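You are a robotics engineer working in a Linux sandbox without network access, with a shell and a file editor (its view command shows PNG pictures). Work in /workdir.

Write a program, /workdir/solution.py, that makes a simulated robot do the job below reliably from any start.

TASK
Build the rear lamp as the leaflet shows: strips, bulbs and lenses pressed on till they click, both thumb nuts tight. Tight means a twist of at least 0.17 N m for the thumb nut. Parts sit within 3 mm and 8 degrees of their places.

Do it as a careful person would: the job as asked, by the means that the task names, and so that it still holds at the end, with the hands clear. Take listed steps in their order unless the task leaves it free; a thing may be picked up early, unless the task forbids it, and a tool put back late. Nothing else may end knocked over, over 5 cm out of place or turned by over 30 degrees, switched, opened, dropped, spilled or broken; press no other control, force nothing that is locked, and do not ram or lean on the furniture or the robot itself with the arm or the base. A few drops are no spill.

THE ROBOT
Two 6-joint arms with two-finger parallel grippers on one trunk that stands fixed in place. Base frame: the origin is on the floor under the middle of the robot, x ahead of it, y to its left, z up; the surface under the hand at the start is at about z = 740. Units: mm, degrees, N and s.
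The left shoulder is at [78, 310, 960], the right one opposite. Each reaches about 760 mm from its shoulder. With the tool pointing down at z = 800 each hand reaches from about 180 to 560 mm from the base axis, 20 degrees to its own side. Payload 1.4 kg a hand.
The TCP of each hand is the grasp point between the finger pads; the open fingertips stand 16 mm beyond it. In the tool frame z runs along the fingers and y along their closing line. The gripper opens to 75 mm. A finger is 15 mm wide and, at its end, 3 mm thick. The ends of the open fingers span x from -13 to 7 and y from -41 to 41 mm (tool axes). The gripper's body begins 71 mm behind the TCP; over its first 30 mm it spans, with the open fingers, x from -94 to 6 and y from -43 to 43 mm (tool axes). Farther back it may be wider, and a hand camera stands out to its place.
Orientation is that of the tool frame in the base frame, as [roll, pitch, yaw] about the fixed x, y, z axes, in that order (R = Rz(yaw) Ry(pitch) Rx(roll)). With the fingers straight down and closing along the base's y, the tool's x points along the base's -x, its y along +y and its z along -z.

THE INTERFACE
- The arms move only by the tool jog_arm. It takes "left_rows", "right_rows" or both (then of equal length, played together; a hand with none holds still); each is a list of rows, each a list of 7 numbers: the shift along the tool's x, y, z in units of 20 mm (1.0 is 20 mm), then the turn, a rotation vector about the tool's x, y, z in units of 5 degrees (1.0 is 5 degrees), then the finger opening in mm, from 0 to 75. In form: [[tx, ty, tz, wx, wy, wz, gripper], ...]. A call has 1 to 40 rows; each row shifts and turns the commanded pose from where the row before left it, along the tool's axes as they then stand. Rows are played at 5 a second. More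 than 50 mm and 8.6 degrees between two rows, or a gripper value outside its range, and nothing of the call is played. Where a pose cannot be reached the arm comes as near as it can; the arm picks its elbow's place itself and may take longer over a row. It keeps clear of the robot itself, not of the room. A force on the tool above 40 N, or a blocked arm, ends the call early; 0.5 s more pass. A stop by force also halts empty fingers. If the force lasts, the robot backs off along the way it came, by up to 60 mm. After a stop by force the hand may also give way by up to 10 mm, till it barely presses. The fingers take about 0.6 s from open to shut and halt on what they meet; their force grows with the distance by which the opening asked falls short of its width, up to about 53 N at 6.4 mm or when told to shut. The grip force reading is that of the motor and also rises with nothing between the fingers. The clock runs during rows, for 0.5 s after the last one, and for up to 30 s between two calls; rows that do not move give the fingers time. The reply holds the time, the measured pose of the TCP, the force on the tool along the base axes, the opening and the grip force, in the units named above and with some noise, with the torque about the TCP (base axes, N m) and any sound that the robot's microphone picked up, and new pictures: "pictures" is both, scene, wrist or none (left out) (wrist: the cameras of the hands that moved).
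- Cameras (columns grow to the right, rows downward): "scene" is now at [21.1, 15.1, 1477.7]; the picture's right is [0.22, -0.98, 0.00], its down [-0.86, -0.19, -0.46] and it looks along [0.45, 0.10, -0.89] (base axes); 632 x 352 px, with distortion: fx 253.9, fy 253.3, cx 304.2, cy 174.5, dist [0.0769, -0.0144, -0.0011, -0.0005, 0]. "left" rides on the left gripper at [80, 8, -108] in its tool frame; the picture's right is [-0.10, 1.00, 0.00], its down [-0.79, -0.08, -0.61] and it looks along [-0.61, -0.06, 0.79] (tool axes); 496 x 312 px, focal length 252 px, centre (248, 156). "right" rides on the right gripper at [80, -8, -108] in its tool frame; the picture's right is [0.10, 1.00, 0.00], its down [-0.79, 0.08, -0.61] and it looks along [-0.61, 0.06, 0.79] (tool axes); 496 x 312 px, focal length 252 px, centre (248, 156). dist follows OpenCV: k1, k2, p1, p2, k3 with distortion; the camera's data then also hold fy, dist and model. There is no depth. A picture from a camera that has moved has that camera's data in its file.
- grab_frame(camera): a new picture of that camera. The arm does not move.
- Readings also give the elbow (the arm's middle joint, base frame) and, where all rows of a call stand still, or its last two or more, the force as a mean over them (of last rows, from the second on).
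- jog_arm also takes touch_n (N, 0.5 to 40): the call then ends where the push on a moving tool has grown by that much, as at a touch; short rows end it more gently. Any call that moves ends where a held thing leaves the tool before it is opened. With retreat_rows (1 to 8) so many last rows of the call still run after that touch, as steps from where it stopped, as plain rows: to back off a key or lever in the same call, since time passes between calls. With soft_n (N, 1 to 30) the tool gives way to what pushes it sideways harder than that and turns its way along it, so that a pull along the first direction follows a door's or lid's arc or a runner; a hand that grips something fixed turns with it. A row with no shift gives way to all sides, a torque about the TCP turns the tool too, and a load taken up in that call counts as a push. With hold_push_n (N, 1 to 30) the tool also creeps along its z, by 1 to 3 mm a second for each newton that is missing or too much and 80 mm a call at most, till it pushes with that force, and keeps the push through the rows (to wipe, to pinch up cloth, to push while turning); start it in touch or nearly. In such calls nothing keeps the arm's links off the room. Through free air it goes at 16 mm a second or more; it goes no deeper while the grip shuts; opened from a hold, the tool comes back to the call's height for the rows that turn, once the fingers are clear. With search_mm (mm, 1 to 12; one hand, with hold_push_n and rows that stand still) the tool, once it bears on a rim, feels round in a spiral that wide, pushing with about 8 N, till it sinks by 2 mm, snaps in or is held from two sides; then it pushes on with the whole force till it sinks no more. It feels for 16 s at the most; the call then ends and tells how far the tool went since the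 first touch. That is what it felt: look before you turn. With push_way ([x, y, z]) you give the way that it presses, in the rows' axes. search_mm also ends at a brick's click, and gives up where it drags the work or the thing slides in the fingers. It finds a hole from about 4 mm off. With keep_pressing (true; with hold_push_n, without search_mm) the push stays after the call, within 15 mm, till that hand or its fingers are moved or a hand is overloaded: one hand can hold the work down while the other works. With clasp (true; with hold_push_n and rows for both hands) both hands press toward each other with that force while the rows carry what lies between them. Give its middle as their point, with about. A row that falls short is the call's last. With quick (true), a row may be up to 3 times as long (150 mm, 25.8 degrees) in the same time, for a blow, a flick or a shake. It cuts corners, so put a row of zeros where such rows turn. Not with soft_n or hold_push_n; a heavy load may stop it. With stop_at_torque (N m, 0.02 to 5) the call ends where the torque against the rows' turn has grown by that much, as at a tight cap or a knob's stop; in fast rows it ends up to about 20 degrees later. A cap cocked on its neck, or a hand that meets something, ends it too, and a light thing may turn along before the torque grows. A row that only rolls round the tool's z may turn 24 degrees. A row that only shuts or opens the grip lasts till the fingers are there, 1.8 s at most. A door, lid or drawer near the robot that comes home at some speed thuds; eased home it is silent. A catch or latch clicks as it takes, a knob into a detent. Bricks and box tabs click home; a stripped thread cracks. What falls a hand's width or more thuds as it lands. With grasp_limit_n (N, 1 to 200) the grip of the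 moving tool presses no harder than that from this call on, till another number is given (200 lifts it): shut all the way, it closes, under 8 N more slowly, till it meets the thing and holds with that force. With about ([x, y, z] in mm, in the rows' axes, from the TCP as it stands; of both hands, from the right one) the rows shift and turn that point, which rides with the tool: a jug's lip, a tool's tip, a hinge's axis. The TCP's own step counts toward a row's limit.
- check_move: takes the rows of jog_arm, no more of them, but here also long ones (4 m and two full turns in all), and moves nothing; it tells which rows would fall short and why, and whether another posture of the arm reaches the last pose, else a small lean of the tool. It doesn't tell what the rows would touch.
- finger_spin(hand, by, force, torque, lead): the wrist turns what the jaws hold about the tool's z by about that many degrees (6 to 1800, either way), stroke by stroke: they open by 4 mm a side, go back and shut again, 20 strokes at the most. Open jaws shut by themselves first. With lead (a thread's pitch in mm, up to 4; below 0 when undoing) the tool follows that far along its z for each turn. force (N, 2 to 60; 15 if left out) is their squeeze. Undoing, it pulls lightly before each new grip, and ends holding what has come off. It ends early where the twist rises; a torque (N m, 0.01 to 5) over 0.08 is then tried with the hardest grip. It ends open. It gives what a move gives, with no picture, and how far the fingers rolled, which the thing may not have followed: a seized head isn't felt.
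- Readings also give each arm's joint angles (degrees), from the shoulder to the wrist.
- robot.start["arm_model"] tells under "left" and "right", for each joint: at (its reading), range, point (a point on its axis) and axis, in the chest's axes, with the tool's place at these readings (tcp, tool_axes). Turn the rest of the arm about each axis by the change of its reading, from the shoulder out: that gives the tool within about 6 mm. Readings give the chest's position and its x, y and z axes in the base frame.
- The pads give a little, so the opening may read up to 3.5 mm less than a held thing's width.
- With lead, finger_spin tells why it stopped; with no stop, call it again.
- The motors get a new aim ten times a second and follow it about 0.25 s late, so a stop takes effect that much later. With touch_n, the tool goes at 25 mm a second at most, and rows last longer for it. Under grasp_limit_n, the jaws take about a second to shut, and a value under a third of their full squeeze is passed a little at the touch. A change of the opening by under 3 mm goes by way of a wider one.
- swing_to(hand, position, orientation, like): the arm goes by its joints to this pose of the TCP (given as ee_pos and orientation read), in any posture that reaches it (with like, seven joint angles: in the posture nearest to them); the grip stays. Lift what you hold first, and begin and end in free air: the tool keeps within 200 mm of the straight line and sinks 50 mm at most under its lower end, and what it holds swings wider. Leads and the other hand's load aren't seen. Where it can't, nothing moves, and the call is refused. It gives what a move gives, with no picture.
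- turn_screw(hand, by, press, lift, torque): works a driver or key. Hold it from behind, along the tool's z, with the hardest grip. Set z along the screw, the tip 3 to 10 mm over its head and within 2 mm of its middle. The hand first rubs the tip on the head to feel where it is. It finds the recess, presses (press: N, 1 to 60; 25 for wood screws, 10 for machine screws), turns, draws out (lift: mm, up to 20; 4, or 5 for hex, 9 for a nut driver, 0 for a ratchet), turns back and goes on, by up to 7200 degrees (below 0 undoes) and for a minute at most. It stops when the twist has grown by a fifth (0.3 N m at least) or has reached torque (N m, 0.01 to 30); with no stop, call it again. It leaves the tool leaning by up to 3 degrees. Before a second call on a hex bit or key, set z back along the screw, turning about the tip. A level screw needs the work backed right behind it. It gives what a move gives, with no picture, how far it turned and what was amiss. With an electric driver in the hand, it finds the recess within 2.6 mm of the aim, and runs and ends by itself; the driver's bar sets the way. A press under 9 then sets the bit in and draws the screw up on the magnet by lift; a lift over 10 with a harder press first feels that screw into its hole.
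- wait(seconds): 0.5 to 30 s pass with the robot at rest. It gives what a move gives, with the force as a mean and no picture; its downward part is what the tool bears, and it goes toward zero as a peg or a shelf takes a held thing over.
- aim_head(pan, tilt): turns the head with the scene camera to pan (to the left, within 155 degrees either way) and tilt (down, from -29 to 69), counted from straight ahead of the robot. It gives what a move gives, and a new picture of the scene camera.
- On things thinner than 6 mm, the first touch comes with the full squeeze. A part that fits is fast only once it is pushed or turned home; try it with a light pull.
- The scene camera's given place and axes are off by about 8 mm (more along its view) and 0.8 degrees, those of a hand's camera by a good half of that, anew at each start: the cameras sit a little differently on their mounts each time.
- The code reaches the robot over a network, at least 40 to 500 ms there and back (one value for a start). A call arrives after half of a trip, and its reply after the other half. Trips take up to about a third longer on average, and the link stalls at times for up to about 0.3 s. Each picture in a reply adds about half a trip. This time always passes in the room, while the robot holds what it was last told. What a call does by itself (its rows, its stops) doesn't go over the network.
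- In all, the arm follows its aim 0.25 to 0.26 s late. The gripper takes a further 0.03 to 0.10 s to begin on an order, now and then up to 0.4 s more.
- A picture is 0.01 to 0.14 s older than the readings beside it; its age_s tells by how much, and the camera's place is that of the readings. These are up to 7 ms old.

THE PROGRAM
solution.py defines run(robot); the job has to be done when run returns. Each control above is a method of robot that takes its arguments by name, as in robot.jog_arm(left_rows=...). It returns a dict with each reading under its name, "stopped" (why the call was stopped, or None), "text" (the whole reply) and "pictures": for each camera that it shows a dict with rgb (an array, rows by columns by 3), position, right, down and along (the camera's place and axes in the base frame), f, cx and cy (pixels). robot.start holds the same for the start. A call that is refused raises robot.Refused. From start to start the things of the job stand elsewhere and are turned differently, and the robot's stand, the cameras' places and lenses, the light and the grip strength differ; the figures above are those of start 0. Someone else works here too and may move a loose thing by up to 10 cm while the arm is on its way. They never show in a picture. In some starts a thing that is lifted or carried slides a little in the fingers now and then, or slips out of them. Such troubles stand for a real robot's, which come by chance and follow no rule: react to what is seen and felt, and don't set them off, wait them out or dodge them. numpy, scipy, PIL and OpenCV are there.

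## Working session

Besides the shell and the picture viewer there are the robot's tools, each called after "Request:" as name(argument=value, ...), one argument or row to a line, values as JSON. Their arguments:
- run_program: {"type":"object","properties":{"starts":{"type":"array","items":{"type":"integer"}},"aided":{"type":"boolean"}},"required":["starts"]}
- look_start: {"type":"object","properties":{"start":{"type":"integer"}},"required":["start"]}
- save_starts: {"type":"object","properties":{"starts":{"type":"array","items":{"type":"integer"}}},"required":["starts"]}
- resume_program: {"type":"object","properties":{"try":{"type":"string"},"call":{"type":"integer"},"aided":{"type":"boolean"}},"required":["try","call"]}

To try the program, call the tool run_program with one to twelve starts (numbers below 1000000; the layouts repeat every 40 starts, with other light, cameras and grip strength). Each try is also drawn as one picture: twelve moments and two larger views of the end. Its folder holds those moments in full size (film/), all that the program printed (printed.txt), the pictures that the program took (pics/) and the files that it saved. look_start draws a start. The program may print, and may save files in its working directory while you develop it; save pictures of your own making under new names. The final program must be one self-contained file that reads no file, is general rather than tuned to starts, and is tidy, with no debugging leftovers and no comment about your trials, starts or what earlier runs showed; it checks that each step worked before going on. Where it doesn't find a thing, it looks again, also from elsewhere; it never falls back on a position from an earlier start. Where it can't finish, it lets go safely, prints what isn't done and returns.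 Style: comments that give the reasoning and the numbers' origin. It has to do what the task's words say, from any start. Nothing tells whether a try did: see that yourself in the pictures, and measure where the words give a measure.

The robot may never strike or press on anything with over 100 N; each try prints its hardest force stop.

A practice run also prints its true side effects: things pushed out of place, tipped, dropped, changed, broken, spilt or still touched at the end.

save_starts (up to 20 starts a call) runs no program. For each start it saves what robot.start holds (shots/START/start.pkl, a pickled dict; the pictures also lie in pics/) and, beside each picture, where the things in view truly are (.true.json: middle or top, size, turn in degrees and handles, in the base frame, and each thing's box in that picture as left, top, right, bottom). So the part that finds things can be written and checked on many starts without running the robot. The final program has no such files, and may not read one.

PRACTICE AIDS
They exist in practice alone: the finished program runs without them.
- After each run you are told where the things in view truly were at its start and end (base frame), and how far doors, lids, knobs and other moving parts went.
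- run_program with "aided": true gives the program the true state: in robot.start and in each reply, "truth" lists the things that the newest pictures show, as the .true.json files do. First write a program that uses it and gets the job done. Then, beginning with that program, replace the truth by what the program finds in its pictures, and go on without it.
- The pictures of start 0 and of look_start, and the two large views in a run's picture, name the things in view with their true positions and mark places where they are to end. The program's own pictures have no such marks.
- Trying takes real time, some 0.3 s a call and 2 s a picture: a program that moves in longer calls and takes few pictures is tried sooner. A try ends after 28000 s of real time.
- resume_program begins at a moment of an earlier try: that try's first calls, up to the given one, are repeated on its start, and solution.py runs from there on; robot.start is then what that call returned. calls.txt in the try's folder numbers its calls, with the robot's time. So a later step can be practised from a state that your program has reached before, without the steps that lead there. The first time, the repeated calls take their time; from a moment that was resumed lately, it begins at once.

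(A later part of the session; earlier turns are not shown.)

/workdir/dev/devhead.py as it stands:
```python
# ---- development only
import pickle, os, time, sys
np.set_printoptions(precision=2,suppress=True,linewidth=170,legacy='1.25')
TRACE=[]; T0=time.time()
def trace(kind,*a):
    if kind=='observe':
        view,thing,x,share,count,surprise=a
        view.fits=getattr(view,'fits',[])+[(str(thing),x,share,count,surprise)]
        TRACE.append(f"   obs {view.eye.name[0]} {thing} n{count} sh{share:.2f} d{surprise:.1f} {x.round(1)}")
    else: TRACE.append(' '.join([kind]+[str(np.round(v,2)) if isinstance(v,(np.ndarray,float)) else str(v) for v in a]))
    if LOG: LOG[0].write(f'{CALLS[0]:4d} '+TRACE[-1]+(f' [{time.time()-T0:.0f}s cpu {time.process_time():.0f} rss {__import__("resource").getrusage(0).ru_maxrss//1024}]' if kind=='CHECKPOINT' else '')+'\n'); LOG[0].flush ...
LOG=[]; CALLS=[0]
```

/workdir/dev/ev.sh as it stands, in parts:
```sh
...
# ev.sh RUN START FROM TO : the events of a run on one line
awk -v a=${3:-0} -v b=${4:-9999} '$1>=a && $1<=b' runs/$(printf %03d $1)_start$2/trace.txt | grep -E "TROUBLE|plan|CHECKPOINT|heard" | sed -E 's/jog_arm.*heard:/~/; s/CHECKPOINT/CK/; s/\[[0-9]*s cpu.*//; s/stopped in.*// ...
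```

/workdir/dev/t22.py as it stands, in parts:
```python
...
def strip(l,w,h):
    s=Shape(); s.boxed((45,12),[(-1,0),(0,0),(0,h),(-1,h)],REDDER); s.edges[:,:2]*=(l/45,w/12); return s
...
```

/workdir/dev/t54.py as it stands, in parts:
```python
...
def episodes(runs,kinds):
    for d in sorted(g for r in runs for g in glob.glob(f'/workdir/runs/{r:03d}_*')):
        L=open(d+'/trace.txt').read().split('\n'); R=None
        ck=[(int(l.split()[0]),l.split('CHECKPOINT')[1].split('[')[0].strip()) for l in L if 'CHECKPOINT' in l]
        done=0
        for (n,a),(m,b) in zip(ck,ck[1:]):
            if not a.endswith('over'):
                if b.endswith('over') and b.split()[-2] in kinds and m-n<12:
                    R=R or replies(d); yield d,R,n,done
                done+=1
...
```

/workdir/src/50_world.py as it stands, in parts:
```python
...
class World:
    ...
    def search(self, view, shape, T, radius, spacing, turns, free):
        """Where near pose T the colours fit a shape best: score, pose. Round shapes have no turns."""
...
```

Request:
run_program(
  starts=[123,124,127,145,147,148,156,46,172,181],
  aided=true,
)

```text
start 123: the program ran to its end; ended at 3827 s after 2404 calls; force stops 0; side effects: none; picture: runs/037_start123/film.png
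truly, at the start (base frame, mm): lamp housing middle [529.0, 199.0, 764.0], turned 91.0 degrees; reflector cup middle [521.0, 516.0, 747.0], turned -104.0 degrees; reflector cup middle [613.0, 483.0, 747.0], turned -121.0 degrees; reflector cup middle [418.0, -96.0, 747.0], turned -7.0 degrees; reflector cup middle [359.0, -317.0, 747.0], turned 109.0 degrees; bezel middle [315.0, 179.0, 744.0], turned -86.0 degrees; orange bulb middle [627.0, -239.0, 757.0], turned -173.0 degrees; orange lens middle [399.0, 468.0, 760.0], turned 59.0 degrees; red bulb middle [460.0, -30.0, 757.0], turned -178.0 degrees; red lens middle [401.0, 634.0, 760.0], turned 93.0 degrees; white bulb middle [397.0, 97.0, 757.0], turned 38.0 degrees; clear lens middle [412.0, 313.0, 760.0], turned 82.0 degrees; red bulb middle [417.0, 23.0, 757.0], turned 177.0 degrees; red lens middle [609.0, 598.0, 760.0], turned 48.0 degrees; thumb nut middle [517.0, -54.0, 747.0], turned 107.0 degrees; reflex strip middle [300.0, 455.0, 747.0], turned -108.0 degrees
truly, at the end (base frame, mm): lamp housing middle [551.0, 207.0, 764.0], turned 96.0 degrees; reflector cup middle [530.0, 241.0, 771.0], turned -144.0 degrees; bezel middle [534.0, 206.0, 772.0], turned -84.0 degrees; orange lens middle [546.0, 95.0, 784.0], turned 3.0 degrees; red lens middle [538.0, 168.0, 784.0], turned 41.0 degrees; clear lens middle [529.0, 242.0, 784.0], turned 73.0 degrees; red lens middle [521.0, 315.0, 784.0], turned 25.0 degrees; thumb nut middle [553.0, 31.0, 784.0], turned 110.0 degrees; reflex strip middle [581.0, 311.0, 771.0], turned -83.0 degrees; thumb nut middle [514.0, 379.0, 783.0], turned 165.0 degrees; reflex strip middle [603.0, 112.0, 771.0], turned -84.0 degrees
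the strip doesn't go in; trying again
the strip doesn't go in; trying again
the robot refused a call: row 1 steps farther than a row can; nothing moved; trying again
the bulb's blade can't be made out; trying again
the bezel isn't where it was; trying again
the nut doesn't get tight; trying again
the nut doesn't get tight; trying again
the nut doesn't get tight; trying again
the nut doesn't get tight; trying again
the nut doesn't get tight; trying again
the nut doesn't get tight
Giving up: the nut doesn't get tight.
Not done: a nut isn't tight, a nut isn't tight, a part has popped out.

start 124: the program ran to its end; ended at 1644 s after 824 calls; force stops 0; side effects: none; picture: runs/037_start124/film.png
truly, at the start (base frame, mm): lamp housing middle [385.0, 250.0, 764.0], turned -90.0 degrees; reflector cup middle [363.0, 533.0, 747.0], turned -33.0 degrees; reflector cup middle [437.0, 618.0, 747.0], turned -112.0 degrees; reflector cup middle [549.0, -207.0, 747.0], turned -105.0 degrees; reflector cup middle [456.0, -269.0, 747.0], turned -40.0 degrees; bezel middle [230.0, 224.0, 744.0], turned -87.0 degrees; orange bulb middle [533.0, -106.0, 757.0], turned 20.0 degrees; orange lens middle [505.0, 344.0, 760.0], turned -111.0 degrees; red bulb middle [510.0, 218.0, 757.0], turned -79.0 degrees; white bulb middle [294.0, 220.0, 757.0], turned -14.0 degrees; clear lens middle [532.0, 665.0, 760.0], turned -73.0 degrees; red bulb middle [508.0, 167.0, 757.0], turned 91.0 degrees; red lens middle [234.0, 481.0, 760.0], turned 66.0 degrees; thumb nut middle [535.0, -14.0, 747.0], turned -112.0 degrees; reflex strip middle [455.0, 519.0, 747.0], turned -127.0 degrees; thumb nut middle [465.0, 1.0, 747.0], turned -92.0 degrees
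truly, at the end (base frame, mm): lamp housing middle [384.0, 251.0, 764.0], turned -90.0 degrees; reflector cup middle [402.0, 214.0, 771.0], turned -16.0 degrees; bezel middle [402.0, 251.0, 771.0], turned -90.0 degrees; orange lens middle [403.0, 362.0, 784.0], turned -112.0 degrees; red lens middle [403.0, 288.0, 784.0], turned -1.0 degrees; white bulb middle [402.0, 214.0, 781.0], turned 88.0 degrees; clear lens middle [402.0, 214.0, 784.0], turned -134.0 degrees; red lens middle [402.0, 140.0, 784.0], turned 5.0 degrees; thumb nut middle [402.0, 76.0, 783.0], turned -134.0 degrees; reflex strip middle [344.0, 351.0, 771.0], turned -91.0 degrees; thumb nut middle [403.0, 426.0, 783.0], turned -153.0 degrees; reflex strip middle [343.0, 151.0, 771.0], turned 90.0 degrees
Not done: a part has popped out.

start 127: the program ran to its end; ended at 720 s after 328 calls; force stops 0; side effects: none; picture: runs/037_start127/film.png
truly, at the start (base frame, mm): lamp housing middle [480.0, 225.0, 764.0], turned -95.0 degrees; reflector cup middle [463.0, 492.0, 747.0], turned -97.0 degrees; reflector cup middle [610.0, 338.0, 747.0], turned 97.0 degrees; reflector cup middle [579.0, -159.0, 747.0], turned 62.0 degrees; reflector cup middle [340.0, -237.0, 747.0], turned 7.0 degrees; bezel middle [297.0, 245.0, 744.0], turned -87.0 degrees; orange bulb middle [584.0, 170.0, 757.0], turned -2.0 degrees; orange lens middle [597.0, 646.0, 760.0], turned 102.0 degrees; red bulb middle [640.0, 109.0, 757.0], turned -109.0 degrees; red lens middle [592.0, 516.0, 760.0], turned 24.0 degrees; white bulb middle [636.0, -42.0, 757.0], turned 87.0 degrees; clear lens middle [364.0, 522.0, 760.0], turned -153.0 degrees; red bulb middle [497.0, -63.0, 763.0],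 turned -124.0 degrees; red lens middle [445.0, 622.0, 760.0], turned -121.0 degrees; thumb nut middle [570.0, -89.0, 747.0], turned 96.0 degrees; reflex strip middle [273.0, 515.0, 747.0], turned -90.0 degrees
truly, at the end (base frame, mm): lamp housing middle [481.0, 226.0, 764.0], turned -95.0 degrees; reflector cup middle [501.0, 261.0, 771.0], turned -132.0 degrees; reflector cup middle [508.0, 335.0, 771.0], turned 104.0 degrees; reflector cup middle [495.0, 187.0, 771.0], turned 102.0 degrees; reflector cup middle [490.0, 113.0, 771.0], turned 46.0 degrees; bezel middle [297.0, 245.0, 744.0], turned -87.0 degrees; orange bulb middle [508.0, 335.0, 781.0], turned 84.0 degrees; orange lens middle [597.0, 646.0, 760.0], turned 102.0 degrees; red bulb middle [502.0, 261.0, 781.0], turned -91.0 degrees; red lens middle [592.0, 516.0, 760.0], turned 24.0 degrees; white bulb middle [371.0, 443.0, 749.0], turned -118.0 degrees; clear lens middle [364.0, 522.0, 760.0], turned -153.0 degrees; red bulb middle [497.0, -63.0, 763.0], turned -124.0 degrees; red lens middle [445.0, 622.0, 760.0], turned -121.0 degrees; thumb nut middle [570.0, -89.0, 747.0], turned 96.0 degrees; reflex strip middle [448.0, 329.0, 771.0], turned -95.0 degrees
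the bulb's blade can't be made out; trying again
the bulb's blade can't be made out; trying again
the white bulb isn't where it was; trying again
the white bulb doesn't show clearly; trying again
the white bulb isn't where it was; trying again
the white bulb isn't where it was
Giving up: the white bulb isn't where it was.
Not done: white bulb, red bulb, orange lens, red lens, white lens, red lens, bezel, nut, nut, a nut isn't tight, a nut isn't tight.

start 145: the program ran to its end; ended at 1966 s after 942 calls; force stops 0; side effects: none; picture: runs/037_start145/film.png
truly, at the start (base frame, mm): lamp housing middle [502.0, 288.0, 764.0], turned -91.0 degrees; reflector cup middle [559.0, 622.0, 747.0], turned -141.0 degrees; reflector cup middle [653.0, 684.0, 747.0], turned -105.0 degrees; reflector cup middle [559.0, -122.0, 747.0], turned -25.0 degrees; reflector cup middle [390.0, -74.0, 747.0], turned -120.0 degrees; bezel middle [320.0, 312.0, 744.0], turned -87.0 degrees; orange bulb middle [620.0, 157.0, 757.0], turned -155.0 degrees; orange lens middle [469.0, 647.0, 760.0], turned -95.0 degrees; red bulb middle [267.0, -22.0, 757.0], turned 116.0 degrees; red lens middle [310.0, 787.0, 760.0], turned 12.0 degrees; white bulb middle [348.0, -200.0, 757.0], turned -25.0 degrees; clear lens middle [305.0, 581.0, 760.0], turned -80.0 degrees; red bulb middle [406.0, 19.0, 757.0], turned -79.0 degrees; red lens middle [652.0, 526.0, 760.0], turned -103.0 degrees; thumb nut middle [607.0, 324.0, 747.0], turned -127.0 degrees; reflex strip middle [500.0, 782.0, 747.0], turned 2.0 degrees
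truly, at the end (base frame, mm): lamp housing middle [499.0, 289.0, 764.0], turned -91.0 degrees; reflector cup middle [517.0, 253.0, 771.0], turned -1.0 degrees; bezel middle [517.0, 289.0, 771.0], turned -91.0 degrees; orange lens middle [519.0, 400.0, 784.0], turned -129.0 degrees; red lens middle [518.0, 326.0, 784.0], turned -54.0 degrees; clear lens middle [517.0, 252.0, 784.0], turned -136.0 degrees; red lens middle [515.0, 178.0, 784.0], turned 154.0 degrees; thumb nut middle [521.0, 464.0, 783.0], turned -141.0 degrees; reflex strip middle [456.0, 190.0, 771.0], turned -92.0 degrees; thumb nut middle [514.0, 114.0, 783.0], turned -36.0 degrees; reflex strip middle [460.0, 390.0, 771.0], turned -91.0 degrees
Not done: a part has popped out.

start 147: the program ran to its end; ended at 598 s after 247 calls; force stops 0; side effects: none; picture: runs/037_start147/film.png
truly, at the start (base frame, mm): lamp housing middle [385.0, 150.0, 764.0], turned -90.0 degrees; reflector cup middle [434.0, 439.0, 747.0], turned -161.0 degrees; reflector cup middle [516.0, 409.0, 747.0], turned -10.0 degrees; reflector cup middle [482.0, -110.0, 747.0], turned 162.0 degrees; reflector cup middle [292.0, -172.0, 747.0], turned -178.0 degrees; bezel middle [200.0, 154.0, 744.0], turned -87.0 degrees; orange bulb middle [282.0, -246.0, 757.0], turned 41.0 degrees; orange lens middle [310.0, 414.0, 760.0], turned 29.0 degrees; red bulb middle [286.0, 68.0, 757.0], turned 97.0 degrees; red lens middle [507.0, 283.0, 760.0], turned -95.0 degrees; white bulb middle [499.0, 25.0, 757.0], turned -31.0 degrees; clear lens middle [216.0, 435.0, 760.0], turned 32.0 degrees; red bulb middle [225.0, -290.0, 757.0], turned -143.0 degrees; red lens middle [359.0, 583.0, 760.0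], turned 173.0 degrees; thumb nut middle [578.0, -292.0, 747.0], turned 166.0 degrees; reflex strip middle [222.0, 586.0, 747.0], turned 149.0 degrees
truly, at the end (base frame, mm): lamp housing middle [385.0, 150.0, 764.0], turned -90.0 degrees; reflector cup middle [403.0, 261.0, 771.0], turned 169.0 degrees; reflector cup middle [403.0, 187.0, 771.0], turned -40.0 degrees; reflector cup middle [404.0, 113.0, 771.0], turned 177.0 degrees; reflector cup middle [403.0, 39.0, 771.0], turned 151.0 degrees; bezel middle [200.0, 154.0, 744.0], turned -87.0 degrees; orange bulb middle [403.0, 261.0, 781.0], turned 93.0 degrees; orange lens middle [310.0, 414.0, 760.0], turned 29.0 degrees; red bulb middle [403.0, 187.0, 781.0], turned 91.0 degrees; red lens middle [507.0, 283.0, 760.0], turned -95.0 degrees; white bulb middle [403.0, 113.0, 781.0], turned -89.0 degrees; clear lens middle [216.0, 435.0, 760.0], turned 32.0 degrees; red bulb middle [225.0, -290.0, 757.0], turned -143.0 degrees; red lens middle [359.0, 583.0, 760.0], turned 173.0 degrees; thumb nut middle [578.0, -292.0, 747.0], turned 166.0 degrees; reflex strip middle [344.0, 250.0, 771.0], turned -90.0 degrees
the red bulb is out of the hands' reach; trying again
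the red bulb is out of the hands' reach; trying again
the red bulb is out of the hands' reach; trying again
the red bulb is out of the hands' reach; trying again
the red bulb is out of the hands' reach; trying again
the red bulb is out of the hands' reach
Giving up: the red bulb is out of the hands' reach.
Not done: red bulb, orange lens, red lens, white lens, red lens, bezel, nut, nut, a nut isn't tight, a nut isn't tight.

start 148: the program ran to its end; ended at 1715 s after 852 calls; force stops 0; side effects: none; picture: runs/037_start148/film.png
truly, at the start (base frame, mm): lamp housing middle [272.0, 484.0, 764.0], turned -45.0 degrees; reflector cup middle [266.0, 670.0, 747.0], turned -149.0 degrees; reflector cup middle [455.0, 493.0, 747.0], turned 93.0 degrees; reflector cup middle [410.0, 230.0, 747.0], turned 72.0 degrees; bezel middle [161.0, 378.0, 744.0], turned -47.0 degrees; orange bulb middle [291.0, 344.0, 757.0], turned -50.0 degrees; orange lens middle [335.0, 605.0, 760.0], turned -33.0 degrees; red bulb middle [446.0, 34.0, 757.0], turned -14.0 degrees; red lens middle [-62.0, 578.0, 760.0], turned -4.0 degrees; white bulb middle [649.0, 219.0, 757.0], turned -121.0 degrees; red bulb middle [643.0, 412.0, 757.0], turned 119.0 degrees; red lens middle [-81.0, 710.0, 760.0], turned -113.0 degrees; thumb nut middle [504.0, 377.0, 747.0], turned -137.0 degrees; reflex strip middle [-4.0, 785.0, 747.0], turned 84.0 degrees; thumb nut middle [649.0, 476.0, 747.0], turned -138.0 degrees; reflex strip middle [389.0, 102.0, 747.0], turned -51.0 degrees
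truly, at the end (base frame, mm): lamp housing middle [273.0, 485.0, 764.0], turned -45.0 degrees; reflector cup middle [311.0, 472.0, 771.0], turned 117.0 degrees; bezel middle [285.0, 498.0, 771.0], turned -45.0 degrees; orange lens middle [207.0, 577.0, 784.0], turned -16.0 degrees; red lens middle [260.0, 524.0, 784.0], turned -65.0 degrees; white bulb middle [312.0, 472.0, 781.0], turned -44.0 degrees; clear lens middle [312.0, 472.0, 784.0], turned -3.0 degrees; red lens middle [364.0, 419.0, 784.0], turned 153.0 degrees; reflex strip middle [173.0, 527.0, 771.0], turned 135.0 degrees; thumb nut middle [409.0, 374.0, 783.0], turned 161.0 degrees; reflex strip middle [314.0, 385.0, 771.0], turned -45.0 degrees
the fingers don't get to the orange bulb; trying again
Not done: a part has popped out, a part has popped out.

start 156: the program ran to its end; ended at 1792 s after 561 calls; force stops 0; side effects: none; picture: runs/037_start156/film.png
truly, at the start (base frame, mm): lamp housing middle [461.0, 247.0, 764.0], turned -92.0 degrees; reflector cup middle [621.0, 399.0, 747.0], turned -156.0 degrees; reflector cup middle [524.0, 531.0, 747.0], turned -31.0 degrees; reflector cup middle [382.0, -197.0, 747.0], turned -108.0 degrees; reflector cup middle [575.0, 92.0, 747.0], turned -42.0 degrees; bezel middle [315.0, 269.0, 744.0], turned -82.0 degrees; orange bulb middle [400.0, -7.0, 757.0], turned 178.0 degrees; orange lens middle [701.0, 676.0, 760.0], turned -73.0 degrees; red bulb middle [622.0, -160.0, 757.0], turned 82.0 degrees; red lens middle [331.0, 716.0, 760.0], turned 154.0 degrees; white bulb middle [543.0, 23.0, 757.0], turned -172.0 degrees; clear lens middle [308.0, 582.0, 760.0], turned -94.0 degrees; red bulb middle [284.0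, 26.0, 757.0], turned -88.0 degrees; red lens middle [629.0, 251.0, 760.0], turned -162.0 degrees; thumb nut middle [339.0, -44.0, 747.0], turned -15.0 degrees; reflex strip middle [379.0, 513.0, 747.0], turned 170.0 degrees
truly, at the end (base frame, mm): lamp housing middle [461.0, 247.0, 764.0], turned -92.0 degrees; reflector cup middle [483.0, 357.0, 771.0], turned -174.0 degrees; reflector cup middle [477.0, 210.0, 771.0], turned 27.0 degrees; reflector cup middle [475.0, 136.0, 771.0], turned -49.0 degrees; reflector cup middle [480.0, 284.0, 771.0], turned -14.0 degrees; bezel middle [315.0, 269.0, 744.0], turned -82.0 degrees; orange bulb middle [482.0, 358.0, 781.0], turned -95.0 degrees; orange lens middle [701.0, 676.0, 760.0], turned -73.0 degrees; red bulb middle [480.0, 284.0, 781.0], turned -93.0 degrees; red lens middle [331.0, 716.0, 760.0], turned 154.0 degrees; white bulb middle [477.0, 210.0, 781.0], turned -94.0 degrees; clear lens middle [308.0, 582.0, 760.0], turned -94.0 degrees; red bulb middle [259.0, 31.0, 749.0], turned -90.0 degrees; red lens middle [629.0, 251.0, 760.0], turned -162.0 degrees; thumb nut middle [339.0, -44.0, 747.0], turned -15.0 degrees; reflex strip middle [423.0, 348.0, 771.0], turned -92.0 degrees
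the red bulb doesn't show clearly; trying again
the red bulb isn't where it was; trying again
no red bulb is to be seen; trying again
no red bulb is to be seen; trying again
no red bulb is to be seen; trying again
no red bulb is to be seen
Giving up: no red bulb is to be seen.
Not done: red bulb, orange lens, red lens, white lens, red lens, bezel, nut, nut, a nut isn't tight, a nut isn't tight.

start 46: the program ran to its end; ended at 1882 s after 823 calls; force stops 0; side effects: none; picture: runs/037_start46/film.png
truly, at the start (base frame, mm): lamp housing middle [519.0, 296.0, 764.0], turned 85.0 degrees; reflector cup middle [429.0, 623.0, 747.0], turned 179.0 degrees; reflector cup middle [352.0, 38.0, 747.0], turned -89.0 degrees; reflector cup middle [669.0, 20.0, 747.0], turned -115.0 degrees; bezel middle [349.0, 304.0, 744.0], turned -101.0 degrees; orange bulb middle [371.0, -144.0, 757.0], turned 117.0 degrees; orange lens middle [526.0, 577.0, 760.0], turned -53.0 degrees; red bulb middle [618.0, -73.0, 757.0], turned -148.0 degrees; red lens middle [339.0, 781.0, 760.0], turned -179.0 degrees; white bulb middle [667.0, -56.0, 757.0], turned 112.0 degrees; clear lens middle [302.0, 548.0, 760.0], turned -17.0 degrees; red bulb middle [403.0, 21.0, 757.0], turned 119.0 degrees; red lens middle [644.0, 646.0, 760.0], turned -78.0 degrees; thumb nut middle [538.0, 21.0, 747.0], turned -93.0 degrees; reflex strip middle [308.0, 665.0, 747.0], turned 55.0 degrees; thumb nut middle [309.0, -183.0, 747.0], turned 174.0 degrees
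truly, at the end (base frame, mm): lamp housing middle [518.0, 296.0, 764.0], turned 85.0 degrees; reflector cup middle [503.0, 335.0, 771.0], turned 85.0 degrees; bezel middle [500.0, 297.0, 771.0], turned -95.0 degrees; orange lens middle [490.0, 188.0, 784.0], turned -90.0 degrees; red lens middle [497.0, 261.0, 784.0], turned 115.0 degrees; white bulb middle [504.0, 335.0, 781.0], turned -99.0 degrees; clear lens middle [504.0, 335.0, 784.0], turned -51.0 degrees; red lens middle [511.0, 409.0, 784.0], turned -113.0 degrees; thumb nut middle [484.0, 124.0, 783.0], turned -115.0 degrees; reflex strip middle [568.0, 392.0, 771.0], turned -95.0 degrees; thumb nut middle [517.0, 472.0, 783.0], turned -130.0 degrees; reflex strip middle [549.0, 193.0, 771.0], turned -96.0 degrees
Not done: a part has popped out.

start 172: the program ran to its end; ended at 1835 s after 882 calls; force stops 0; side effects: none; picture: runs/037_start172/film.png
truly, at the start (base frame, mm): lamp housing middle [420.0, 288.0, 764.0], turned -92.0 degrees; reflector cup middle [423.0, 559.0, 747.0], turned -110.0 degrees; reflector cup middle [354.0, 737.0, 747.0], turned -2.0 degrees; reflector cup middle [556.0, -18.0, 747.0], turned 176.0 degrees; reflector cup middle [456.0, -197.0, 747.0], turned -24.0 degrees; bezel middle [273.0, 359.0, 744.0], turned 86.0 degrees; orange bulb middle [496.0, -33.0, 757.0], turned 30.0 degrees; orange lens middle [623.0, 573.0, 760.0], turned 60.0 degrees; red bulb middle [554.0, -73.0, 757.0], turned 139.0 degrees; red lens middle [260.0, 732.0, 760.0], turned -23.0 degrees; white bulb middle [266.0, 85.0, 757.0], turned -150.0 degrees; clear lens middle [546.0, 303.0, 760.0], turned 153.0 degrees; red bulb middle [434.0, 14.0, 763.0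], turned 176.0 degrees; red lens middle [472.0, 736.0, 760.0], turned 156.0 degrees; thumb nut middle [304.0, 40.0, 747.0], turned 7.0 degrees; reflex strip middle [512.0, 604.0, 747.0], turned -113.0 degrees
truly, at the end (base frame, mm): lamp housing middle [420.0, 289.0, 764.0], turned -92.0 degrees; reflector cup middle [437.0, 251.0, 771.0], turned 65.0 degrees; bezel middle [438.0, 288.0, 771.0], turned 88.0 degrees; orange lens middle [442.0, 399.0, 784.0], turned 45.0 degrees; red lens middle [439.0, 325.0, 784.0], turned -120.0 degrees; white bulb middle [437.0, 251.0, 781.0], turned -90.0 degrees; clear lens middle [437.0, 251.0, 784.0], turned -164.0 degrees; red lens middle [434.0, 177.0, 784.0], turned 95.0 degrees; thumb nut middle [432.0, 113.0, 783.0], turned -5.0 degrees; reflex strip middle [382.0, 390.0, 771.0], turned -92.0 degrees; thumb nut middle [444.0, 463.0, 783.0], turned -58.0 degrees; reflex strip middle [376.0, 190.0, 771.0], turned 88.0 degrees
the bulb's blade can't be made out; trying again
Not done: a part has popped out.

start 181: the program ran to its end; ended at 19 s after 9 calls; force stops 0; side effects: none; picture: runs/037_start181/film.png
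truly, at the start (base frame, mm): lamp housing middle [420.0, 253.0, 764.0], turned -84.0 degrees; reflector cup middle [369.0, 605.0, 747.0], turned -166.0 degrees; reflector cup middle [666.0, 487.0, 747.0], turned 34.0 degrees; reflector cup middle [283.0, 6.0, 747.0], turned 149.0 degrees; reflector cup middle [335.0, -71.0, 747.0], turned -140.0 degrees; bezel middle [254.0, 264.0, 744.0], turned -90.0 degrees; orange bulb middle [213.0, -92.0, 757.0], turned -38.0 degrees; orange lens middle [555.0, 709.0, 760.0], turned -150.0 degrees; red bulb middle [533.0, 164.0, 757.0], turned 128.0 degrees; red lens middle [347.0, 508.0, 760.0], turned -10.0 degrees; white bulb middle [411.0, -139.0, 763.0], turned 117.0 degrees; clear lens middle [280.0, 601.0, 760.0], turned 75.0 degrees; red lens middle [565.0, 400.0, 760.0], turned -156.0 degrees; thumb nut middle [346.0, -171.0, 747.0], turned -89.0 degrees; reflex strip middle [439.0, 740.0, 747.0], turned -53.0 degrees; thumb nut middle [615.0, 196.0, 747.0], turned 150.0 degrees
truly, at the end (base frame, mm): lamp housing middle [420.0, 253.0, 764.0], turned -84.0 degrees; reflector cup middle [369.0, 605.0, 747.0], turned -166.0 degrees; reflector cup middle [666.0, 487.0, 747.0], turned 34.0 degrees; reflector cup middle [283.0, 6.0, 747.0], turned 149.0 degrees; reflector cup middle [335.0, -71.0, 747.0], turned -140.0 degrees; bezel middle [254.0, 264.0, 744.0], turned -90.0 degrees; orange bulb middle [213.0, -92.0, 757.0], turned -38.0 degrees; red bulb middle [533.0, 164.0, 757.0], turned 128.0 degrees; red lens middle [347.0, 508.0, 760.0], turned -10.0 degrees; white bulb middle [411.0, -139.0, 763.0], turned 117.0 degrees; clear lens middle [280.0, 601.0, 760.0], turned 75.0 degrees; red bulb middle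 [542.0, -179.0, 757.0], turned 126.0 degrees; red lens middle [565.0, 400.0, 760.0], turned -156.0 degrees; thumb nut middle [346.0, -171.0, 747.0], turned -89.0 degrees; reflex strip middle [439.0, 740.0, 747.0], turned -53.0 degrees; thumb nut middle [615.0, 196.0, 747.0], turned 150.0 degrees
Giving up: the housing isn't in sight.
Not done: strip, strip, cup, cup, cup, cup, orange bulb, red bulb, white bulb, red bulb, orange lens, red lens, white lens, red lens, bezel, nut, nut, a nut isn't tight, a nut isn't tight.
```

```bash
cd /workdir; cat > dev/st.py <<'E'
# st.py RUN : how insertions went, by kind: o = new look, x = miss, d = down without click, + = in
import sys,glob,re,collections
S=collections.defaultdict(list)
for run in sys.argv[1:]:
  for d in sorted(glob.glob(f'/workdir/runs/{int(run):03d}_*')):
    cur=None; seq=''; err=''
    for l in open(d+'/trace.txt'):
        m=re.search(r'CHECKPOINT (?:\w+ )?(\w+) over',l)
        if m: cur=m.group(1); seq+='o'; first=l.split()[0] if seq=='o' else first
        if 'COMPARE' in l and not err: err=re.sub(r'\s+',' ',l.split('COMPARE')[1].split('[')[1]).strip()
        if ' pressed ' in l: seq+='+' if 'True True' in l else 'd' if 'True False' in l else 'x'
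        if ' seated' in l or (" TROUBLE" in l and seq):
            S[cur].append((seq+('' if 'seated' in l else '!'),d.split('start')[1]+':'+first,err)); seq=''; err=''
for k,v in S.items():
    print(k,dict(collections.Counter(s for s,_,_ in v)))
    print('   ',' | '.join(f'{w} {s} [{e}' for s,w,e in v if s not in('o+','odo+'))[:1100])
E
python dev/st.py 37; for s in 124 145 148 46 172; do echo "== $s"; n=$(grep -m1 "CHECKPOINT bezel on" runs/037_start$s/trace.txt | awk '{print $1}'); awk -v a=$n '$1>=a' runs/037_start$s/trace.txt | grep -E "heard|poked|CHECKPOINT|run down| nut (True|False)" | sed -E 's/(jog_arm|wait).*heard:/~/; s/CHECKPOINT/CK/; s/\[[0-9]*s cpu.*//; s/stopped in.*//; s/ +/ /g; s/snap/S/g; s/pop/P/g; s/, //g; s/ lens//; s/\[.*//; s/poked //' | awk '{printf "%s;", $0} END {print ""}' | cut -c1-1500; done
```

```text
strip {'oxxxxxoxxxxxoxxxxx!': 2, 'oxxxxxox!': 1, 'oxxxxxo+': 2, 'o+': 15, 'ox+': 1}
    123:60 oxxxxxoxxxxxoxxxxx! [ | 123:196 oxxxxxoxxxxxoxxxxx! [ | 123:309 oxxxxxox! [ | 123:367 oxxxxxo+ [ | 123:421 oxxxxxo+ [0.55 -2.09 -0.76] -0.53 | 172:66 ox+ [
cup {'oxx+': 2, 'o+': 32, 'oxxx+': 1, 'ox+': 1}
    123:471 oxx+ [0.05 2.56 1.08] 0.0 | 123:565 oxx+ [0.21 -0.89 0.36] 0.0 | 127:77 oxxx+ [0.79 -2.28 1.53] 0.0 | 172:188 ox+ [0.93 0.95 -3.02] 0.0
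bulb {'o+': 31, 'od!': 1, 'oxxxxxoxx+': 1}
    127:273 od! [1.57 0.15 -7.51] 2.85 | 148:211 oxxxxxoxx+ [0.82 -2.99 1.45] 1.24
lens {'o+': 19, 'odo+': 5}
    
bezel {'o+': 5, 'oxxxxxo+': 1}
    148:394 oxxxxxo+ [-0.45 -0.09 -0.8 ] 0.17
nut {'o+': 12}
    
== 124
 419 CK bezel on ; 427 CK nut over ; 474 ~ P ; 476 run down 0.04; 477 nut True ; 477 CK nut on ; 482 ~ S; 482 orange 1 5.8; 493 CK nut over ; 541 ~ P; 545 ~ PP ; 547 run down 0.04; 548 nut True ; 548 CK nut on ; 553 ~ S; 553 orange 1 4.32; 558 ~ SP; 562 red 0 14.53; 567 ~ P; 570 red -1 12.51; 575 ~ S; 575 white 1 4.55; 580 ~ SP; 583 orange 0 12.97; 584 ~ P; 588 ~ S; 588 red 1 2.91; 593 ~ P; 596 red -1 13.44; 601 ~ S; 601 white 1 3.55; 602 ~ P; 608 strip 0 16.87; 616 strip 0 16.59; 622 ~ S; 622 orange 1 3.77; 627 ~ SP; 631 red 0 16.0; 639 red 0 13.72; 644 ~ S; 644 white 1 3.69; 681 nut True ; 694 ~ P; 695 ~ P; 711 nut True ; 727 nut True ; 727 CK tight ; 732 ~ S; 732 orange 1 5.33; 737 ~ S; 737 red 1 3.35; 745 red 0 14.02; 750 ~ S; 750 white 1 3.48; 751 ~ P; 759 orange 0 14.98; 760 ~ P; 768 red 0 16.33; 776 red 0 12.73; 780 ~ S; 780 white 1 0.94; 787 strip 0 16.71; 794 strip 0 13.53; 798 ~ S; 798 orange 1 1.02; 799 ~ P; 806 red 0 14.0; 814 red 0 12.45; 818 ~ P; 819 ~ S; 821 white 0 12.11;
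== 145
 477 CK bezel on ; 485 CK nut over ; 536 ~ P ; 538 run down 0.04; 539 nut True ; 539 CK nut on ; 547 red 0 13.41; 556 white 0 13.15; 565 red 0 12.83; 569 ~ S; 569 orange 1 1.82; 570 ~ P; 578 red 0 12.24; 587 white 0 12.72; 597 red 0 13.24; 603 ~ S; 603 orange 1 3.68; 604 ~ P; 611 strip 0 15.18; 619 strip 0 13.75; 629 red 0 12.23; 638 white 0 14.11; 647 red 0 12.39; 651 ~ S; 651 orange 1 0.62; 660 CK nut over ; 712 ~ PPPP ; 714 run down 0.06; 715 nut True ; 715 CK nut on ; 719 ~ S; 719 red 1 2.25; 724 ~ P; 725 ~ S; 728 white 0 13.18; 733 ~ S; 733 red 1 3.84; 738 ~ S; 738 orange 1 0.52; 743 ~ S; 743 red 1 2.64; 752 ~ P; 779 nut True ; 816 ~ S; 817 ~ PPP; 817 nut True ; 831 nut True ; 831 CK tight ; 835 ~ S; 835 red 1 2.46; 836 ~ P; 844 white 0 14.35; 849 ~ S; 849 red 1 1.5; 855 ~ S; 855 orange 1 3.75; 862 ~ S; 862 red 1 7.01; 863 ~ P; 872 white 0 13.93; 882 red 0 14.86; 893 orange 0 14.14; 900 strip 0 13.1; 907 strip 0 12.77; 911 ~ S; 911 red 1 1.46; 912 ~ P; 920 white 0 13.4; 929 red 0 13.78; 939 orange 0 12.25;
== 148
 512 CK bezel on ; 520 CK nut over ; 573 run down 0.04; 574 nut True ; 574 CK nut on ; 598 CK nut over ; 645 ~ PPP; 646 ~ P; 651 run down 0.04; 652 nut True ; 652 CK nut on ; 656 ~ S; 656 orange 1 2.9; 661 ~ S; 661 red 1 5.69; 667 ~ S; 667 red 1 4.64; 672 ~ S; 672 white 1 5.22; 680 ~ P; 682 ~ P; 684 ~ PS; 685 ~ P; 689 ~ S; 690 ~ P; 696 ~ S; 697 ~ P; 705 ~ S; 706 ~ P; 714 nut True ; 717 ~ P; 719 ~ S; 720 ~ P; 746 nut True ; 766 nut True ; 766 CK tight ; 770 ~ S; 770 orange 1 3.75; 776 ~ S; 776 red 1 3.64; 782 ~ S; 782 red 1 7.84; 783 ~ P; 787 ~ S; 787 white 1 2.9; 788 ~ P; 794 orange 0 13.13; 802 red 0 16.83; 807 ~ S; 807 red 1 3.31; 808 ~ P; 812 ~ S; 812 white 1 4.64; 813 ~ P; 817 ~ SS; 817 strip 2 9.45; 818 ~ PP; 824 strip 0 15.45; 831 orange 0 13.18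; 839 red 0 15.6; 844 ~ S; 844 red 1 1.95; 845 ~ P; 849 ~ S; 849 white 1 5.05; 850 ~ P;
== 46
 437 CK bezel on ; 445 CK nut over ; 499 run down 0.05; 500 nut True ; 500 CK nut on ; 508 CK nut over ; 556 ~ P; 560 ~ PPP ; 562 run down 0.05; 563 nut True ; 563 CK nut on ; 567 ~ S; 567 orange 1 5.34; 568 ~ P; 572 ~ S; 572 white 1 4.12; 573 ~ P; 577 ~ S; 577 red 1 2.63; 578 ~ P; 582 ~ S; 582 red 1 1.8; 583 ~ P; 587 ~ S; 587 orange 1 2.0; 588 ~ P; 592 ~ S; 592 white 1 2.59; 593 ~ P; 597 ~ S; 597 red 1 4.07; 598 ~ P; 602 ~ S; 602 red 1 1.76; 603 ~ P; 606 ~ SSSS; 606 strip 4 1.73; 607 ~ PPPP; 614 ~ S; 614 strip 1 10.67; 615 ~ P; 619 ~ S; 619 orange 1 2.61; 620 ~ P; 624 ~ S; 624 white 1 1.28; 625 ~ P; 629 ~ S; 629 red 1 5.9; 630 ~ P; 634 ~ S; 634 red 1 4.01; 635 ~ P; 665 ~ SSSS; 667 ~ PPPP; 671 nut True ; 705 nut True ; 717 nut True ; 717 CK tight ; 722 ~ S; 722 orange 1 4.57; 727 ~ S; 727 white 1 0.95; 728 ~ P; 732 ~ S; 732 red 1 2.94; 736 ~ S; 736 red 1 1.43; 740 ~ P; 741 ~ S; 745 orange 0 12.64; 750 ~ S; 750 white 1 2.73; 751 ~ P; 760 red 0 14.65; 765 ~ P; 766 ~ S; 771 red 0 14.35; 781 ~ S; 781 strip 1 12.96; 782 ~ P; 789 strip 0 12.93; 798 orange 0 12.95; 802 ~ S; 802 white 1 0.8; 803 ~ P; 811 red 0 12.79; 816 ~ P; 817 ~ S; 820 red 0 12.93;
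== 172
 468 CK bezel on ; 476 CK nut over ; 527 ~ P ; 529 run down 0.03; 530 nut True ; 530 CK nut on ; 537 white 0 13.06; 545 red 0 13.89; 553 red 0 13.4; 559 ~ S; 559 orange 1 7.13; 569 CK nut over ; 617 ~ PPP; 621 ~ P ; 623 run down 0.05; 624 nut True ; 624 CK nut on ; 628 ~ S; 628 white 1 3.8; 633 ~ S; 633 red 1 4.16; 638 ~ SPP; 641 red -1 12.41; 646 ~ S; 646 orange 1 3.22; 651 ~ SP; 653 white 0 13.03; 658 ~ S; 658 red 1 2.08; 663 ~ PP; 667 red -2 16.37; 668 ~ P; 671 ~ S; 671 orange 1 2.04; 672 ~ P; 679 strip 0 15.63; 685 strip 0 12.08; 690 ~ S; 690 white 1 5.24; 694 ~ S; 694 red 1 1.92; 701 ~ SPP; 703 red -1 12.66; 708 ~ S; 708 orange 1 3.23; 715 ~ P; 716 ~ P; 720 ~ S; 721 ~ PS; 722 ~ P; 740 ~ SS; 741 nut True ; 744 ~ PP; 763 ~ SSSS; 764 ~ PPPP; 777 nut True ; 787 nut True ; 787 CK tight ; 791 ~ S; 791 white 1 2.05; 796 ~ S; 796 red 1 2.2; 801 ~ S; 801 red 1 2.77; 806 ~ S; 806 orange 1 4.83; 807 ~ P; 814 white 0 12.94; 822 red 0 13.91; 830 red 0 13.23; 835 ~ S; 835 orange 1 3.42; 836 ~ P; 841 strip 0 13.15; 848 strip 0 15.66; 856 white 0 15.23; 861 ~ P; 862 ~ S; 865 red 0 12.24; 874 red 0 17.06; 879 ~ S; 879 orange 1 2.5; 880 ~ P;
```

```bash
cd /workdir; ls; wc -l src/*; ls runs | tail -20; cat dev/build.py; cat exp/base.py
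```

```text
dev
exp
lay.py
lay2.py
pics
runs
shots
solution.py
src
src_v1
start0
v
v.png
    10 src/00_head.py
   136 src/10_geometry.py
    95 src/20_shapes.py
   237 src/25_parts.py
   191 src/30_vision.py
   144 src/40_filter.py
   257 src/50_world.py
   110 src/55_room.py
   163 src/60_arm.py
   231 src/65_planning.py
   336 src/70_handling.py
    89 src/72_nuts.py
   160 src/75_search.py
   132 src/80_job.py
  2291 total
033_start130
033_start139
033_start145
033_start147
033_start148
033_start156
033_start46
034_start130
035_start130
036_start0
037_start123
037_start124
037_start127
037_start145
037_start147
037_start148
037_start156
037_start172
037_start181
037_start46
import sys,glob
parts=[open(f).read() for f in sorted(glob.glob('/workdir/src/[0-9]*.py'))]
extra=[open(f'/workdir/{f}').read() for f in ['dev/devhead.py','dev/devtail.py']+[a for a in sys.argv[1:] if a.endswith('.py')]]
sets='\n'.join(a for a in sys.argv[1:] if '=' in a)
src=''.join(parts)+'\n'+'\n'.join(extra)+'\n'+sets+'\n'
compile(src,'solution.py','exec'); open('/workdir/solution.py','w').write(src); print('built',src.count('\n'))
def getjob(robot):
    robot=Logged(robot)
    if 'RESUME' in globals():
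        job=restore(RESUME,Link(robot)); upgrade(job)
    else: job=Job(robot)
    if 'ONLY' in globals(): job.steps=[STEPS[i] for i in ONLY]
    return job
def upgrade(job):
    on=[t for t in job.world.things if t.on is job.world.housing]
    job.link.caught=sum(KINDS[t.kind].clicks for t in on)
    if not hasattr(job,'tight'):
        job.tight=set(); job.steps=list(STEPS)[len(on):]
        for t in job.world.things: t.misses=[]; t.shape=SHAPES[t.kind,t.colour]
SEATS=STEPS
```

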